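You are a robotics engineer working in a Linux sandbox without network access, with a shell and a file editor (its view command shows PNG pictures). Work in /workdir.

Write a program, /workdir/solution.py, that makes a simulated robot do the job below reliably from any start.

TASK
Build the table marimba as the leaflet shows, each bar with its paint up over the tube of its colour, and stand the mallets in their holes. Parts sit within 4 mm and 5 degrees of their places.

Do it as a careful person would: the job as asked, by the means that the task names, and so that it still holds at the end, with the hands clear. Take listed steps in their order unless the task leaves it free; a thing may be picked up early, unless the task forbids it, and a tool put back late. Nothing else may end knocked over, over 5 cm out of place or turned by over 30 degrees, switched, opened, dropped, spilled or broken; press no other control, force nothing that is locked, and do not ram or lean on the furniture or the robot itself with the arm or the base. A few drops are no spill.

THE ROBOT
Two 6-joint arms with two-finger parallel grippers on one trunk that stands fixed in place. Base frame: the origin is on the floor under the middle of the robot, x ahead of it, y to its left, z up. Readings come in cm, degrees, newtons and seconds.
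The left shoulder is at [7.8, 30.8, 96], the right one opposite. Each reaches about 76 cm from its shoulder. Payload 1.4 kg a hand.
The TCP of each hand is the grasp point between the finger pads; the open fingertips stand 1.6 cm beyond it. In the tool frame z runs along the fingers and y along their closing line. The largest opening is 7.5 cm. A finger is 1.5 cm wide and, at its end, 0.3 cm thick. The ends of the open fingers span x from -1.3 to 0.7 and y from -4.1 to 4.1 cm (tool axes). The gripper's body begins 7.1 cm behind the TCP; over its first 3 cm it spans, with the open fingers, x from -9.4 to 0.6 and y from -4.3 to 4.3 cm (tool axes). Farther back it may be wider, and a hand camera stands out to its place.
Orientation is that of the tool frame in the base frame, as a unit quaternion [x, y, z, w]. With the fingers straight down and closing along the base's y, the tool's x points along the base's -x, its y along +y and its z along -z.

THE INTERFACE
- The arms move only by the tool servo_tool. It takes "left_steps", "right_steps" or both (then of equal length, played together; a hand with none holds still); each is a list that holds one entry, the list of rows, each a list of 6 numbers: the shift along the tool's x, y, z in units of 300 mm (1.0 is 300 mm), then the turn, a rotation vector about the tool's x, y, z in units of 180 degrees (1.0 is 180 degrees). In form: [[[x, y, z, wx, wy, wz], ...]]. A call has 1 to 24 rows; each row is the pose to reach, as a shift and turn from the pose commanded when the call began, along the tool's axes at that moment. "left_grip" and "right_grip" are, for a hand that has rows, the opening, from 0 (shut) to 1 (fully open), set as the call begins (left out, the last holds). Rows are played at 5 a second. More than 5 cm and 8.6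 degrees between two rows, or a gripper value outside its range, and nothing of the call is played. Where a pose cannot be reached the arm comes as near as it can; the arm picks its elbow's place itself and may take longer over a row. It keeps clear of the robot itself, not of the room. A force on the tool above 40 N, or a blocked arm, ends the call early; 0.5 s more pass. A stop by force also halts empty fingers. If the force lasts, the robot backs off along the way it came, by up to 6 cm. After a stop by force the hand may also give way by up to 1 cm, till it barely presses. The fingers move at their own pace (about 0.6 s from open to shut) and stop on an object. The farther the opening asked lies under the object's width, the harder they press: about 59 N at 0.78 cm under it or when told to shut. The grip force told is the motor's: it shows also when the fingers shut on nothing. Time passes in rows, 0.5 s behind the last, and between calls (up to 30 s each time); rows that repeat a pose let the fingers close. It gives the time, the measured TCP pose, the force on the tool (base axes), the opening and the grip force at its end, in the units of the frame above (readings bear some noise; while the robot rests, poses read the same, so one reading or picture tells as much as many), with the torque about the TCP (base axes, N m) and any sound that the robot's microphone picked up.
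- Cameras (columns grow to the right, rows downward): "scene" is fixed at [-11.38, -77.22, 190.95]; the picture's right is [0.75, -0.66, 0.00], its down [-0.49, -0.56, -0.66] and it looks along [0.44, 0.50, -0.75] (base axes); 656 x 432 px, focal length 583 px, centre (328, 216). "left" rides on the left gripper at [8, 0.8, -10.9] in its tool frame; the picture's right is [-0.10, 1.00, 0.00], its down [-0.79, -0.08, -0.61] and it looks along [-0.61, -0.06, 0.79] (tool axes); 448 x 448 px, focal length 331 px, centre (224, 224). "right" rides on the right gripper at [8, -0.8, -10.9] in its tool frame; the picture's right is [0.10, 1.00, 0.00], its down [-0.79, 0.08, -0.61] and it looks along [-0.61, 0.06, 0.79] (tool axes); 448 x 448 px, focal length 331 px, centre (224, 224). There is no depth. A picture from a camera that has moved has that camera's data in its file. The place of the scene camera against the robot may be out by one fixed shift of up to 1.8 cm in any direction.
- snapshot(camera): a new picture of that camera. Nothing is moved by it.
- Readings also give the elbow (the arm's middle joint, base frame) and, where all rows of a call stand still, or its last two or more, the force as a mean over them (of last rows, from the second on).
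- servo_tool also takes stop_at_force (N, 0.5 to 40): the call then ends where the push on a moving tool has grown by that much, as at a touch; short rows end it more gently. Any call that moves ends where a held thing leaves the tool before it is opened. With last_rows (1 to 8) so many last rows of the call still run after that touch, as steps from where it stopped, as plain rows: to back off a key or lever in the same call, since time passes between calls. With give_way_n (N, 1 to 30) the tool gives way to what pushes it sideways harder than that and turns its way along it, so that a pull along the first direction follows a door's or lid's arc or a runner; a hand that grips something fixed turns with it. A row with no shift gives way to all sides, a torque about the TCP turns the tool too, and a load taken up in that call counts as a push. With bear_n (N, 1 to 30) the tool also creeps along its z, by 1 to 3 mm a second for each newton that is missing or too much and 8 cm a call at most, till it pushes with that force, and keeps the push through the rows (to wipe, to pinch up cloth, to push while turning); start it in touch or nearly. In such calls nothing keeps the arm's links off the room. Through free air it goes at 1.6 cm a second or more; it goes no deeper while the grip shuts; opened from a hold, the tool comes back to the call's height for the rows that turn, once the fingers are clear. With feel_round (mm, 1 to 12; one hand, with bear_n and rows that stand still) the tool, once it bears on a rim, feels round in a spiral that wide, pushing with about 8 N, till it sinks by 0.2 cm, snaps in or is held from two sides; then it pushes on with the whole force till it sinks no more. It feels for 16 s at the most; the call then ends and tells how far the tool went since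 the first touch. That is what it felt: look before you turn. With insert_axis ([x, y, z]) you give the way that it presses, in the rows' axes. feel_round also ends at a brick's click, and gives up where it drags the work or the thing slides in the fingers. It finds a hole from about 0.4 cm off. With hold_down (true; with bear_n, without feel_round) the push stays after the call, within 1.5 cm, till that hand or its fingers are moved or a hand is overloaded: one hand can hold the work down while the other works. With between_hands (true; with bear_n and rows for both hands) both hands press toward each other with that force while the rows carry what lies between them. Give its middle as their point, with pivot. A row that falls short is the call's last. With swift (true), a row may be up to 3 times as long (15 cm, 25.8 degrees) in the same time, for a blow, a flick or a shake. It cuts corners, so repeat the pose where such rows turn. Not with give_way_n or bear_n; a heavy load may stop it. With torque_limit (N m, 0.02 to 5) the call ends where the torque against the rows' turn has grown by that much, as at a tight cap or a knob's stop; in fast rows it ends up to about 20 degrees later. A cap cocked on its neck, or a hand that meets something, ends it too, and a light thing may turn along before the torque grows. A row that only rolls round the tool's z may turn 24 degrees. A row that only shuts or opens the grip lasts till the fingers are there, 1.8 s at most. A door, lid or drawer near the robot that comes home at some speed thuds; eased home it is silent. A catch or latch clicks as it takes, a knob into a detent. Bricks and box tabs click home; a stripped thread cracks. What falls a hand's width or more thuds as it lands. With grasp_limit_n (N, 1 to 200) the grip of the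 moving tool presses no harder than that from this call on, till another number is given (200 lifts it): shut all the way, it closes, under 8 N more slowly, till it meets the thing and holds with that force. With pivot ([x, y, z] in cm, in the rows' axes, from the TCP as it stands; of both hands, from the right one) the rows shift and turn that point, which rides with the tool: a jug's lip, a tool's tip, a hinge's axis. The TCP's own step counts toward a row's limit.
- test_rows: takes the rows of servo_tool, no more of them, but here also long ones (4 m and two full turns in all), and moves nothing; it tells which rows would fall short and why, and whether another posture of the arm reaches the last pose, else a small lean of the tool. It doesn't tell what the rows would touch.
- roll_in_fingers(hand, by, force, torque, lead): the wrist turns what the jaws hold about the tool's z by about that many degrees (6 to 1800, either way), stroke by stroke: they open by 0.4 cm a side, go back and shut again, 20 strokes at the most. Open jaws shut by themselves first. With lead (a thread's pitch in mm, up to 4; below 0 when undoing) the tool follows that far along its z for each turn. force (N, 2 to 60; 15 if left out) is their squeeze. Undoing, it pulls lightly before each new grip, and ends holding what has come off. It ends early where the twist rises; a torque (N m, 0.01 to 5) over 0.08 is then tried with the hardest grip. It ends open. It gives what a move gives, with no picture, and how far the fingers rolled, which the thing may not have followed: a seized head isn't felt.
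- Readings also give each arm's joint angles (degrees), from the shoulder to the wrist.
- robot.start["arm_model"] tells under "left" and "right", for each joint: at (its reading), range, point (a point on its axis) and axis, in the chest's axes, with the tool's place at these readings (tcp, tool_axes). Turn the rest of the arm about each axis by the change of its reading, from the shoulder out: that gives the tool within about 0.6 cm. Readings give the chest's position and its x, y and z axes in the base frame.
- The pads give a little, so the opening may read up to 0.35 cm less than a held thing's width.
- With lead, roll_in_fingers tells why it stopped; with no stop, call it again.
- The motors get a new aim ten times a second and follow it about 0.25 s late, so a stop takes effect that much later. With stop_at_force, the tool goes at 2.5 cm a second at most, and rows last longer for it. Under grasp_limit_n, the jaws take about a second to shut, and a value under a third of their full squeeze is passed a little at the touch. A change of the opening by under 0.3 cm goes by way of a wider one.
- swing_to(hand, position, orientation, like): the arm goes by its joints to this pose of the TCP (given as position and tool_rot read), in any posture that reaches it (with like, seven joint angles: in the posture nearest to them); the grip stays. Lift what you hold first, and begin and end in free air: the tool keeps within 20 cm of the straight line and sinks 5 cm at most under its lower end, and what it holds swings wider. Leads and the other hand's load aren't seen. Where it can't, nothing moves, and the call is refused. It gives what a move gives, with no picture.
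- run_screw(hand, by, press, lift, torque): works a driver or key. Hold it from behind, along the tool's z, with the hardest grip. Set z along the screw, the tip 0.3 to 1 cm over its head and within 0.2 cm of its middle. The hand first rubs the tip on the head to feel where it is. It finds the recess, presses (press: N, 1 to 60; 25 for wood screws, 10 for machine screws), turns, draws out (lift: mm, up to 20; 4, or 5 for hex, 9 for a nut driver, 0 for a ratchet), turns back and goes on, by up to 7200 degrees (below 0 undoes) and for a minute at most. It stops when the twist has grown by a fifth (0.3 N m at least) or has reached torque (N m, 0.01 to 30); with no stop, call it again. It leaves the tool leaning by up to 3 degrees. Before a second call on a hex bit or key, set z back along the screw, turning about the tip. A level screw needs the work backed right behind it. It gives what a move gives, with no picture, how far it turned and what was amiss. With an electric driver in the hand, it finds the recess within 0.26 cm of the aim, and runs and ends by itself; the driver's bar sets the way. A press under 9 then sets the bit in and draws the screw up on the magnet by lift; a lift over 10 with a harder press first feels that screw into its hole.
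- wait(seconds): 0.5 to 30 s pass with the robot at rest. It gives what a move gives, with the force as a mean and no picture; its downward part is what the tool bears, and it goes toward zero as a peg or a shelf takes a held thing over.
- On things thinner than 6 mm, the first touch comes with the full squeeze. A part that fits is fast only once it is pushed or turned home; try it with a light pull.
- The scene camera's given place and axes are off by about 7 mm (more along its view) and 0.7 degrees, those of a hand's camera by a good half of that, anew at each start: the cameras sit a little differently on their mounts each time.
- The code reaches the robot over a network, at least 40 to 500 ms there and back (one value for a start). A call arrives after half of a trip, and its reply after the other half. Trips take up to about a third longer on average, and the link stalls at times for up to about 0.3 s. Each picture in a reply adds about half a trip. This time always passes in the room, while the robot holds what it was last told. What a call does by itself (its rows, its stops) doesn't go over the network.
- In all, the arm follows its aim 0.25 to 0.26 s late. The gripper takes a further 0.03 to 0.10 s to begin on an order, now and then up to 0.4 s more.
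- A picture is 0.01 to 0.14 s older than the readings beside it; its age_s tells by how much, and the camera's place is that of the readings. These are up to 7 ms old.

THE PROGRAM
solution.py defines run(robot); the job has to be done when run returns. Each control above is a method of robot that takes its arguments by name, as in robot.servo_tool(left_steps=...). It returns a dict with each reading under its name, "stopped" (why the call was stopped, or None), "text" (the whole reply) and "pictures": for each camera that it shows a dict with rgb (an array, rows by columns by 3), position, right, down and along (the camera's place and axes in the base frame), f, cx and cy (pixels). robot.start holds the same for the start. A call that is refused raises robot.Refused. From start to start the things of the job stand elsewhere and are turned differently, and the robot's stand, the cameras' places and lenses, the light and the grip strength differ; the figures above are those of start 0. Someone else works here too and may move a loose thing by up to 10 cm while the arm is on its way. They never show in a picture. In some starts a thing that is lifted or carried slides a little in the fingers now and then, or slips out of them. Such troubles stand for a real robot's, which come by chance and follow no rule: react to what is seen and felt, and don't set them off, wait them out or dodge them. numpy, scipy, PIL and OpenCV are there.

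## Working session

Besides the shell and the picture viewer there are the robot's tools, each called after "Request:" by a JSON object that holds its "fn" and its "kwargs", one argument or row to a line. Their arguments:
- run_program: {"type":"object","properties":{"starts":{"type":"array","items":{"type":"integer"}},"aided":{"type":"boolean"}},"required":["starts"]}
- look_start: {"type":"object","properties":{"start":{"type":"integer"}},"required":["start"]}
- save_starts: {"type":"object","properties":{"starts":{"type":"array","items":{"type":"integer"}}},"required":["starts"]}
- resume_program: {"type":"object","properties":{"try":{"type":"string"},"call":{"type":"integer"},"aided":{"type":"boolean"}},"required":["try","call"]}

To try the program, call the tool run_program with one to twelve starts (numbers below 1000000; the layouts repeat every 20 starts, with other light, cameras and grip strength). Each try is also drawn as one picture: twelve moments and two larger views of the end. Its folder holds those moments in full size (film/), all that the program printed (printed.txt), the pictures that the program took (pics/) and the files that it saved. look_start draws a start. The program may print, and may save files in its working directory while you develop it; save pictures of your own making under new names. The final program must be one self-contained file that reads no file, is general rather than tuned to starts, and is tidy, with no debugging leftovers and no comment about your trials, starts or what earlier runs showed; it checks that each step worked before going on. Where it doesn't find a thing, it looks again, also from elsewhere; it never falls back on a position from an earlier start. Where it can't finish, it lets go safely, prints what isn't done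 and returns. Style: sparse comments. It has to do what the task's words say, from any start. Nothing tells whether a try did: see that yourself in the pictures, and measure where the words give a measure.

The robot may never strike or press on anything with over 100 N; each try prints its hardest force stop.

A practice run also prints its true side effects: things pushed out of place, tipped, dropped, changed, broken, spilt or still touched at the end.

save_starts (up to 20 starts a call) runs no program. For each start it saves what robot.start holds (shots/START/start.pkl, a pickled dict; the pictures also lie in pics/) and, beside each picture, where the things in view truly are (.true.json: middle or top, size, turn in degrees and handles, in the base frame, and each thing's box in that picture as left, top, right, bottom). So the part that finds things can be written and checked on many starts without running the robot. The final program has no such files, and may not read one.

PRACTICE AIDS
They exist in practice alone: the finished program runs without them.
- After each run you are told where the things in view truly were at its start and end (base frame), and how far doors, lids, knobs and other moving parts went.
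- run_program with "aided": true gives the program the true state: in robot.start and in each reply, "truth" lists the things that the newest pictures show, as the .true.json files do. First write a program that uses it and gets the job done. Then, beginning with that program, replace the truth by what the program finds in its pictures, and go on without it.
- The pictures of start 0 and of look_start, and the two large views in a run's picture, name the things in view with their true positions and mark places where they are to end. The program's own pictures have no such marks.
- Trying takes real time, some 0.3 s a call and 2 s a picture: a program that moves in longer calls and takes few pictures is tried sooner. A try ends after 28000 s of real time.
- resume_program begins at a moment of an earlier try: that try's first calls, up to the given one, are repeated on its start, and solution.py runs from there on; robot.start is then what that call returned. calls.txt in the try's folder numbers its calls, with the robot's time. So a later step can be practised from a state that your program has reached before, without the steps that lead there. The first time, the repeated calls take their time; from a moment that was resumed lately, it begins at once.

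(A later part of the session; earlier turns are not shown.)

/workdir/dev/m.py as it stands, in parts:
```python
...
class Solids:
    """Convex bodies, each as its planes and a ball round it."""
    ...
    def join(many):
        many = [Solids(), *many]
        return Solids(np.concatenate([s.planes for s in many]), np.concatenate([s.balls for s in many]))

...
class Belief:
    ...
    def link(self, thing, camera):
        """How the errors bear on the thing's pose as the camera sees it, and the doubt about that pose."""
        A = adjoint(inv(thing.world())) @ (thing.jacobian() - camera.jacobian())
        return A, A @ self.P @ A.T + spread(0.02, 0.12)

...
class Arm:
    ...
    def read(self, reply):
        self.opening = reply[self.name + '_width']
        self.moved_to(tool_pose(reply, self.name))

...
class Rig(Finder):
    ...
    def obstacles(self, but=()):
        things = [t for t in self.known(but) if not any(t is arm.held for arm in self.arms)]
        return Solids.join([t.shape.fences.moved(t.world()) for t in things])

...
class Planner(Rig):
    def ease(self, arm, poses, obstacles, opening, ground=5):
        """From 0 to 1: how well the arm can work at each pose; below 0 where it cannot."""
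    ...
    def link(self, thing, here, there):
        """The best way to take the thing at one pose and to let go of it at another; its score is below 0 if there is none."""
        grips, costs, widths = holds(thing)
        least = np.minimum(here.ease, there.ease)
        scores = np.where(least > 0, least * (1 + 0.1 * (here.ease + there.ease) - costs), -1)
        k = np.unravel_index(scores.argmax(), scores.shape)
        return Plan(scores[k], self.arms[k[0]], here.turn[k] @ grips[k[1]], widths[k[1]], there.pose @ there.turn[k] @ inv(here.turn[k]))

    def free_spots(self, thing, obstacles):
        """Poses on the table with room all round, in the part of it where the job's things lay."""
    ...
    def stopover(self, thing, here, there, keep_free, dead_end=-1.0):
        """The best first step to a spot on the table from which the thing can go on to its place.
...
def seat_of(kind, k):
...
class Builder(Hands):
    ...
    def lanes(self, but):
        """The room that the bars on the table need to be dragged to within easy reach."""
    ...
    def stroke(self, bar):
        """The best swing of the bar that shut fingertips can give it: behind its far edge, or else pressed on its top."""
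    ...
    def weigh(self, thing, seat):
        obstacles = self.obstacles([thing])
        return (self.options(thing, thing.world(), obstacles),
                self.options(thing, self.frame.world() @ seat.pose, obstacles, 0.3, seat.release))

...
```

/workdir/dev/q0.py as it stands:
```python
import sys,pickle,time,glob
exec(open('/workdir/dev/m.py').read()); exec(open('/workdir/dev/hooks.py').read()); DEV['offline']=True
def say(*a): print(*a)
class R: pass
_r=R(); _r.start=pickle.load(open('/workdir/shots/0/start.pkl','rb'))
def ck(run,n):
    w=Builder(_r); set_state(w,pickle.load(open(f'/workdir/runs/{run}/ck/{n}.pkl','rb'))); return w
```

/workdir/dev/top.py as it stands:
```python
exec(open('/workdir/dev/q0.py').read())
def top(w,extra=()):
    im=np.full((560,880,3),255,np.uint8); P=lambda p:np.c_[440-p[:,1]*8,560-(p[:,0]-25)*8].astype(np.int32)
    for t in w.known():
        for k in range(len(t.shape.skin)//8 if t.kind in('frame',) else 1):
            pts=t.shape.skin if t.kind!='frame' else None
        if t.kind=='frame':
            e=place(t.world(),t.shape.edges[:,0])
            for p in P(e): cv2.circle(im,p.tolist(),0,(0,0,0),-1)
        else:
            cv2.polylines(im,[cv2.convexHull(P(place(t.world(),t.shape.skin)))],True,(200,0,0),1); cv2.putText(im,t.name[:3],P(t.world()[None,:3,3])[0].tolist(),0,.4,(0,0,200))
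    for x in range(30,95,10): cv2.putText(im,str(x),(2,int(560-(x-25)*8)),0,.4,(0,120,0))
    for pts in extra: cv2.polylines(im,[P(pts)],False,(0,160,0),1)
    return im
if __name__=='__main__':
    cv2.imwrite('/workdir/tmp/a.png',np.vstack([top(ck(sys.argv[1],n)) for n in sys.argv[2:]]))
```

View /workdir/runs/028_start127/film.png

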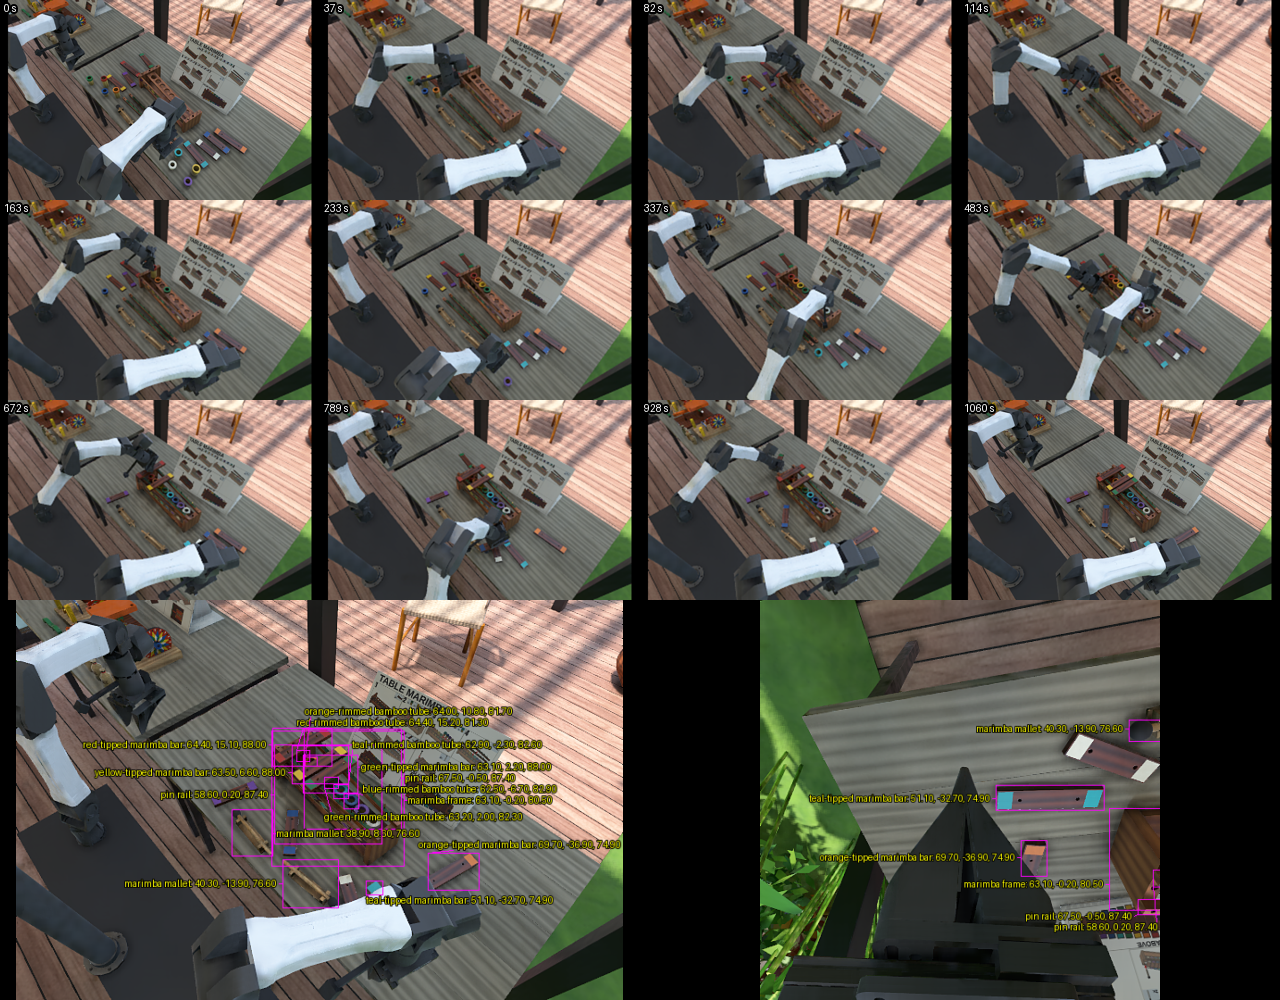

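```bash
cd /workdir/dev; python top.py 028_start127 461 528; cat > q7.py <<'EOF'
exec(open('/workdir/dev/q0.py').read())
for n in (461,528):
    w=ck('028_start127',n); b=w.bars[1]; seat=seat_of('bar',1)
    here,there=w.weigh(b,seat)
    print(n,'here',here.ease.max(1),'there',there.ease.max(1), 'link', w.link(b,here,there).score)
    ob=w.obstacles([b])
    for name,kf in (('lanes',w.lanes(b)),('none',Solids())):
        t0=time.time(); sp=w.free_spots(b,Solids.join([ob,kf])); p=w.stopover(b,here,there,kf)
        print(name,len(sp),p.score,p.arm and p.goal[:3,3],time.time()-t0)
    s=w.stroke(b); print('stroke',s.score)
    print(np.round(here.ease[1].reshape(11,-1),2))
    print(np.round(there.ease.max(0).reshape(11,-1),2))
EOF
python q7.py
```

```text
461 here [-7.84  0.94] there [ 0.27 -1.74] link -1.0
lanes 160 -0.6804112705116966 [46.   44.   74.16] 3.9510273933410645
none 395 -0.6837441060045688 [48.   44.   74.16] 3.5859732627868652
stroke 0.02640564324846443
[[-2.43 -2.76 -3.11 -3.46 -3.43 -3.08]
 [-3.01 -3.36 -3.56 -3.21 -2.86 -2.52]
 [-3.61 -3.32 -2.97 -2.63 -2.29 -1.97]
 [-3.06 -2.72 -2.38 -2.05 -1.73 -1.42]
 [-2.46 -2.13 -1.81 -1.49 -1.18 -0.87]
 [-1.87 -1.55 -1.23 -0.93 -0.63 -0.34]
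 [-1.29 -0.98 -0.67 -0.38 -0.09  0.18]
 [-0.72 -0.42 -0.13  0.15  0.41  0.66]
 [-0.18  0.11  0.37  0.63  0.88  0.94]
 [ 0.32  0.59  0.28  0.16  0.12  0.01]
 [-0.96 -0.96 -0.96 -0.96 -1.35 -1.4 ]]
[[-4.08 -4.11 -4.13 -4.44 -4.46 -3.99]
 [-4.12 -4.34 -4.66 -4.18 -3.71 -3.23]
 [-4.69 -4.34 -3.87 -3.39 -2.92 -2.45]
 [-4.   -3.52 -3.05 -2.58 -2.11 -1.64]
 [-3.16 -2.68 -2.21 -1.75 -1.28 -0.82]
 [-2.3  -1.83 -1.36 -0.9  -0.43  0.03]
 [-1.43 -0.97 -0.5  -0.03  0.27  0.27]
 [-0.56 -0.1   0.27  0.27  0.27  0.27]
 [ 0.27  0.27  0.27  0.27  0.27  0.27]
 [ 0.27  0.27  0.27  0.27  0.27  0.27]
 [ 0.27  0.27  0.27  0.27  0.27  0.27]]
528 here [-8.75  0.99] there [ 0.3  -1.74] link -1.0
lanes 395 -0.6964576677127594 [50.   44.   74.15] 3.637895345687866
none 395 -0.6932048885108835 [48.   44.   74.15] 3.521678924560547
stroke 0
[[-4.61 -4.62 -4.63 -4.65 -4.44 -3.92]
 [-4.63 -4.64 -4.61 -4.1  -3.59 -3.07]
 [-4.65 -4.26 -3.75 -3.23 -2.72 -2.21]
 [-3.89 -3.38 -2.87 -2.36 -1.85 -1.33]
 [-3.01 -2.5  -1.99 -1.48 -0.97 -0.46]
 [-2.14 -1.63 -1.11 -0.6  -0.09  0.42]
 [-1.27 -0.76 -0.25  0.26  0.77  0.99]
 [-0.44  0.07  0.58  0.99  0.99  0.99]
 [ 0.35  0.86  0.99  0.99  0.99  0.99]
 [ 0.92  0.08 -0.09 -0.08 -0.07 -0.06]
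 [-0.93 -0.92 -1.65 -1.71 -1.7  -1.69]]
[[-4.05 -4.08 -4.1  -4.43 -4.49 -4.01]
 [-4.09 -4.33 -4.68 -4.2  -3.73 -3.25]
 [-4.69 -4.36 -3.89 -3.41 -2.94 -2.47]
 [-4.01 -3.54 -3.07 -2.6  -2.13 -1.66]
 [-3.17 -2.7  -2.23 -1.76 -1.3  -0.83]
 [-2.31 -1.84 -1.37 -0.91 -0.45  0.01]
 [-1.44 -0.98 -0.51 -0.05  0.3   0.3 ]
 [-0.57 -0.1   0.29  0.3   0.3   0.3 ]
 [ 0.29  0.29  0.29  0.3   0.3   0.3 ]
 [ 0.29  0.29  0.29  0.3   0.3   0.3 ]
 [ 0.29  0.29  0.29  0.29  0.3   0.3 ]]
```

View /workdir/tmp/a.png

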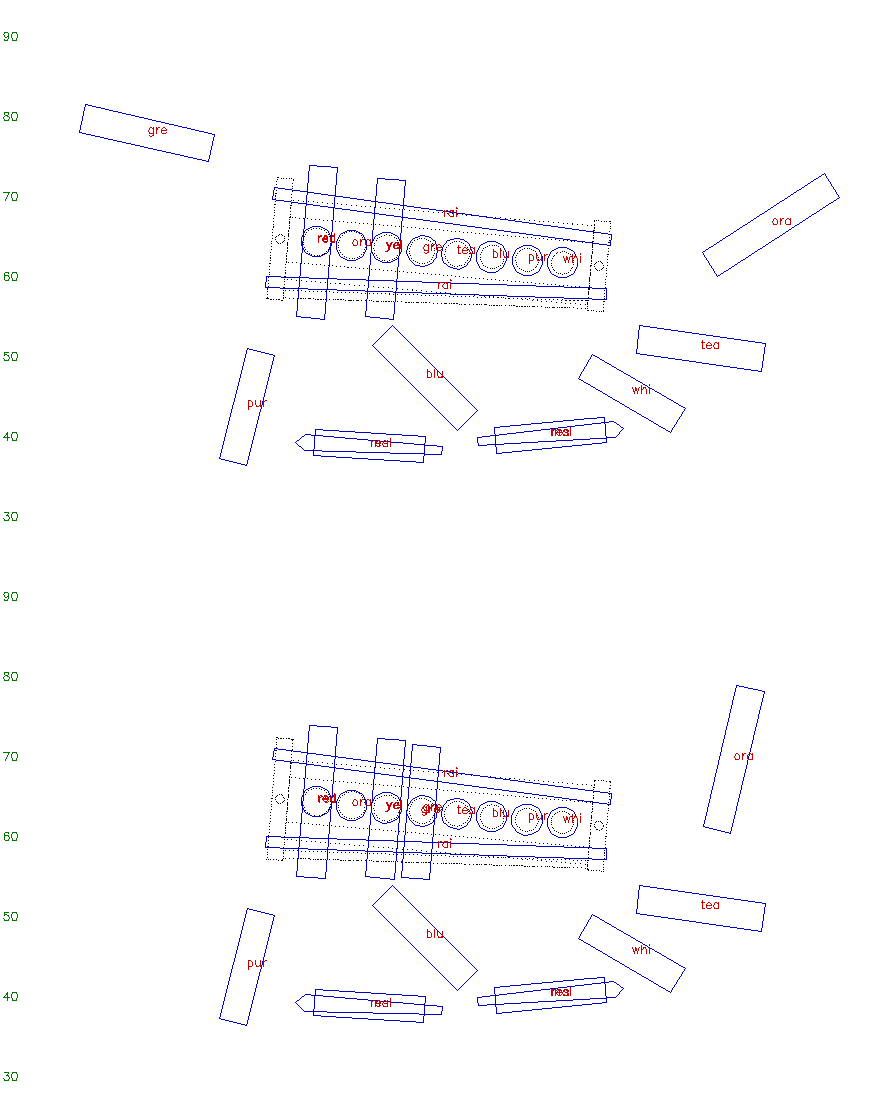

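```bash
cd /workdir/runs/028_start135; grep -n "DRAG\|TROUBLE\|LOCATE\|SET_DOWN\|FIT_IN" log.txt | grep -A14 "DRAG green" | cut -c1-200 | head -40; echo; grep -n "DRAG" ../028_start1{22,23,25,26,33}/log.txt | cut -c1-190
```

```text
536:[421 t=824] DRAG green bar at [71.09 33.81 74.44] yaw 93 score 0.19 n 7 push -1.3 tilt 37 q [   8.   77.   28.   41.  -15. -110.] -> [66.77 31.49] 143
539:[424 t=838] TROUBLE the green bar has moved ['drag:1760', 'watch:1481']
546:[428 t=849] DRAG blue bar at [ 63.62 -33.17  74.45] yaw 88 score 0.18 n 4 push -1.3 tilt 28 q [ 2. 74. 24. 53. -3. -5.] -> [ 61.82 -33.44] 108
560:[439 t=887] SET_DOWN white bar at [ 56.26 -37.68  74.48] yaw 91 right score 0.76 tilt 25 hold [0.   0.   1.88] goal [ 40.   -36.    74.49] yaw 120
579:[458 t=942] DRAG blue bar at [ 61.75 -33.2   74.51] yaw 103 score 0.36 n 4 push -1.3 tilt 29 q [  4.  64.  43.  47. -13. -24.] -> [ 60.07 -33.91] 123
592:[468 t=983] SET_DOWN blue bar at [ 60.14 -33.73  74.5 ] yaw 118 right score 0.74 tilt 25 hold [ 1.25 -0.    1.88] goal [ 50.  -22.   74.5] yaw -165
611:[487 t=1023] DRAG orange bar at [ 73.4 -32.5  74.4] yaw 64 score 0.06 n 4 push -1.3 tilt 44 q [ -8.  78.  23.  34. -10. -40.] -> [ 71.6  -31.21] -136
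624:[497 t=1048] DRAG orange bar at [ 71.39 -31.47  74.5 ] yaw 48 score 0.34 n 5 push -1.3 tilt 37 q [ -6.  74.  26.  43.  -9. -12.] -> [ 69.42 -28.18] -167
637:[507 t=1072] SET_DOWN orange bar at [ 69.4  -28.36  74.5 ] yaw 21 right score 0.31 tilt 35 hold [-3.75  0.    1.83] goal [50.   -6.   74.51] yaw -45
657:[528 t=1116] FIT_IN orange bar at [49.83 -6.08 74.51] left score 0.36 tilt 35 hold [-3.75  0.    1.83] goal [64.12 11.99 87.52] yaw 6
686:[553 t=1166] DRAG green bar at [75.41 39.15 74.49] yaw 97 score 0.24 n 10 push -1.3 tilt 57 q [  2.  83.  25.  16. -12. -68.] -> [69.17 43.25] -163
699:[565 t=1200] DRAG green bar at [75.22 39.3  74.5 ] yaw 96 score 0.24 n 10 push -1.3 tilt 57 q [  2.  84.  25.  16. -12. -68.] -> [69.01 43.45] -164
712:[576 t=1230] DRAG green bar at [75.17 39.25 74.49] yaw 96 score 0.24 n 10 push -1.3 tilt 57 q [  2.  83.  26.  15. -12. -68.] -> [69.   43.45] -164
725:[587 t=1260] DRAG green bar at [74.92 39.26 74.48] yaw 94 score 0.24 n 10 push -1.3 tilt 49 q [  1.  83.  24.  25. -10. -99.] -> [68.88 43.65] -166
738:[598 t=1292] DRAG green bar at [74.82 39.3  74.47] yaw 93 score 0.24 n 8 push -1.3 tilt 49 q [  1.  82.  26.  24. -10. -99.] -> [69.38 42.36] -152
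751:[608 t=1322] DRAG green bar at [74.67 39.31 74.47] yaw 92 score 0.25 n 8 push -1.3 tilt 53 q [  2.  82.  24.  21. -11. -69.] -> [69.3 42.5] -153
764:[618 t=1350] DRAG green bar at [74.64 39.35 74.46] yaw 91 score 0.25 n 8 push -1.3 tilt 53 q [  2.  82.  25.  21. -11. -69.] -> [69.3  42.58] -154
777:[628 t=1378] DRAG green bar at [74.48 39.39 74.45] yaw 90 score 0.25 n 8 push -1.3 tilt 53 q [  2.  80.  28.  19. -11. -69.] -> [69.21 42.72] -155
790:[638 t=1406] FIT_IN green bar at [68.74 42.9  74.45] left score 0.28 tilt 45 hold [-5.    0.    1.72] goal [65.08  3.24 87.47] yaw 6
824:[666 t=1453] FIT_IN white bar at [ 39.93 -35.94  74.49] right score 0.88 tilt 45 hold [ 1.25 -0.    1.72] goal [ 67.01 -14.27  87.46] yaw -174
853:[691 t=1501] FIT_IN blue bar at [ 50.07 -22.08  74.43] right score 0.83 tilt 45 hold [ 3.75 -0.    1.72] goal [66.02 -5.52 87.46] yaw -174
881:[715 t=1545] FIT_IN teal bar at [ 50.25 -39.09  74.43] right score 0.23 tilt 45 hold [ 3.75 -0.    1.72] goal [65.5  -1.23 87.46] yaw -174
915:[744 t=1597] SET_DOWN purple bar at [45.94 22.02 74.47] yaw 165 left score 0.28 tilt 25 hold [ 2.5  -0.    1.88] goal [48.   14.   74.45] yaw -120
935:[765 t=1644] FIT_IN purple bar at [48.08 13.81 74.47] right score 0.31 tilt 45 hold [ 1.25 -0.    1.72] goal [ 66.47 -10.01  87.48] yaw -174
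966:[792 t=1701] FIT_IN mallet at [ 37.41 -17.39  76.76] right score 0.82 tilt 64 hold [-1.03  0.   -2.5 ] goal [ 67.41 -18.95  91.04] yaw 16
1006:[825 t=1767] FIT_IN mallet at [36.66 12.81 76.74] left score 0.64 tilt 64 hold [-0.45  0.   -2.78] goal [63.18 20.85 91.05] yaw -14

../028_start122/log.txt:473:[361 t=571] DRAG red bar at [64.14 34.49 74.23] yaw 96 score 0.31 n 5 push -1.3 tilt 33 q [ 14.  75.  23.  53. -15. -25.] -> [60.47 32.91] 131
../028_start122/log.txt:534:[416 t=676] DRAG blue bar at [ 62.95 -34.9   74.25] yaw 87 score 0.23 n 5 push -1.3 tilt 28 q [  2.  74.  23.  56. -13. -24.] -> [ 59.89 -35.71] 122
../028_start122/log.txt:547:[426 t=710] DRAG blue bar at [ 61.76 -34.96  74.27] yaw 97 score 0.36 n 4 push -1.3 tilt 29 q [  2.  66.  40.  48. -13. -24.] -> [ 60.01 -35.5 ] 117
../028_start122/log.txt:579:[455 t=769] DRAG orange bar at [ 69.17 -41.78  74.18] yaw 91 score 0.12 n 5 push -1.3 tilt 41 q [ -6.  76.  25.  38.  -3. -33.] -> [ 65.54 -42.99] 126
../028_start122/log.txt:643:[515 t=883] DRAG green bar at [74.96 33.77 74.23] yaw 73 score 0.10 n 10 push -1.3 tilt 57 q [   8.   86.   25.   15.  -21. -104.] -> [68.07 30.89] 153
../028_start123/log.txt:466:[355 t=676] DRAG red bar at [62.85 34.66 74.04] yaw 90 score 0.23 n 4 push -1.3 tilt 28 q [ 1. 72. 28. 52. -8. 16.] -> [60.57 35.07] -110
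../028_start123/log.txt:479:[366 t=706] DRAG red bar at [60.56 34.73 74.07] yaw 74 score 0.34 n 5 push -1.3 tilt 29 q [11. 74. 26. 51. -3. -5.] -> [56.56 34.65] 109
../028_start123/log.txt:550:[427 t=846] DRAG blue bar at [ 64.1  -37.72  74.05] yaw 84 score 0.25 n 5 push -1.3 tilt 33 q [-11.  74.  26.  48.  -9. -14.] -> [ 61.19 -36.48] -131
../028_start123/log.txt:582:[457 t=926] DRAG orange bar at [ 74.24 -38.61  73.99] yaw 112 score 0.09 n 7 push -1.3 tilt 41 q [ 1. 79. 23. 37.  8. 69.] -> [ 70.57 -42.55] 162
../028_start123/log.txt:656:[524 t=1077] DRAG green bar at [74.47 31.86 73.98] yaw 55 score 0.10 n 7 push -1.3 tilt 49 q [  1.  78.  26.  28. -15.  17.] -> [71.99 36.09] -175
../028_start125/log.txt:530:[426 t=676] DRAG red bar at [62.67 44.57 74.36] yaw 94 score 0.29 n 5 push -1.3 tilt 29 q [  8.  73.  25.  54.  -7. -11.] -> [58.78 45.48] -121
../028_start125/log.txt:543:[437 t=707] DRAG red bar at [62.47 44.61 74.38] yaw 93 score 0.35 n 5 push -1.3 tilt 29 q [  8.  73.  26.  52.  -6. -12.] -> [58.6  45.62] -122
../028_start125/log.txt:556:[447 t=731] DRAG red bar at [60.88 44.69 74.38] yaw 82 score 0.36 n 4 push -1.3 tilt 29 q [  8.  63.  47.  42.  -6. -11.] -> [58.69 45.41] -118
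../028_start125/log.txt:620:[503 t=832] DRAG blue bar at [ 63.84 -29.34  74.37] yaw 97 score 0.29 n 5 push -1.3 tilt 29 q [ 6. 73. 26. 52. -2. -5.] -> [ 60.95 -30.63] 132
../028_start125/log.txt:652:[533 t=906] DRAG orange bar at [ 71.44 -29.1   74.33] yaw 89 score 0.17 n 7 push -1.3 tilt 37 q [  -7.   77.   28.   38.   -7. -100.] -> [ 66.61 -26.72] -141
../028_start125/log.txt:713:[590 t=1023] DRAG green bar at [71.8  48.89 74.31] yaw 101 score 0.20 n 8 push -1.3 tilt 45 q [  9.  80.  26.  30.  -9. -99.] -> [65.99 51.19] -144
../028_start126/log.txt:452:[348 t=530] DRAG red bar at [62.22 35.71 74.06] yaw 93 score 0.23 n 4 push -1.3 tilt 29 q [13. 72. 28. 51. -3. -6.] -> [59.97 35.2 ] 113
../028_start126/log.txt:465:[358 t=552] DRAG red bar at [60.23 35.46 74.11] yaw 107 score 0.36 n 4 push -1.3 tilt 29 q [ 16.  62.  49.  44. -14. -27.] -> [58.17 34.42] 127
../028_start126/log.txt:509:[394 t=615] DRAG green bar at [68.3  33.14 74.04] yaw 91 score 0.20 n 7 push -1.3 tilt 41 q [ 9. 77. 23. 39. -4. -4.] -> [63.87 31.03] 141
../028_start126/log.txt:522:[404 t=639] DRAG green bar at [67.18 33.   74.11] yaw 98 score 0.33 n 5 push -1.3 tilt 37 q [ 9. 75. 25. 42. -4. -5.] -> [64.01 31.52] 133
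../028_start126/log.txt:583:[459 t=736] DRAG blue bar at [ 63.78 -37.55  74.11] yaw 90 score 0.23 n 5 push -1.3 tilt 28 q [-2. 75. 23. 54. -2. -5.] -> [ 60.76 -38.48] 125
../028_start126/log.txt:621:[492 t=803] DRAG orange bar at [ 71.62 -34.81  74.05] yaw 93 score 0.12 n 8 push -1.3 tilt 49 q [-11.  78.  32.  23. -10. -69.] -> [ 65.68 -31.41] -152
../028_start133/log.txt:543:[438 t=700] DRAG red bar at [63.64 34.64 74.14] yaw 91 score 0.25 n 5 push -1.3 tilt 33 q [ -1.  69.  36.  43.  -8. -12.] -> [59.8  35.77] -124
../028_start133/log.txt:604:[494 t=804] DRAG blue bar at [ 62.92 -33.78  74.16] yaw 88 score 0.21 n 5 push -1.3 tilt 28 q [ -8.  73.  28.  52.  -7. -14.] -> [ 59.94 -32.75] -127
../028_start133/log.txt:636:[524 t=877] DRAG orange bar at [ 69.55 -35.59  74.12] yaw 85 score 0.11 n 7 push -1.3 tilt 45 q [-11.  74.  32.  30. -10. -40.] -> [ 64.89 -32.9 ] -145
../028_start133/log.txt:700:[583 t=980] DRAG green bar at [78.87 31.68 74.13] yaw 101 score 0.03 n 4 push -1.3 tilt 61 q [ 7. 88. 24.  8. 12. 97.] -> [76.99 30.96] 121
../028_start133/log.txt:713:[595 t=1008] DRAG green bar at [77.55 31.01 74.2 ] yaw 113 score 0.05 n 4 push -1.3 tilt 49 q [   7.   83.   24.   27.  -20. -108.] -> [75.86 29.91] 133
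../028_start133/log.txt:726:[605 t=1031] DRAG green bar at [75.38 29.94 74.2 ] yaw -51 score 0.08 n 7 push -1.3 tilt 45 q [  6.  74.  34.  29. -18. -79.] -> [73.21 25.53] 179
```

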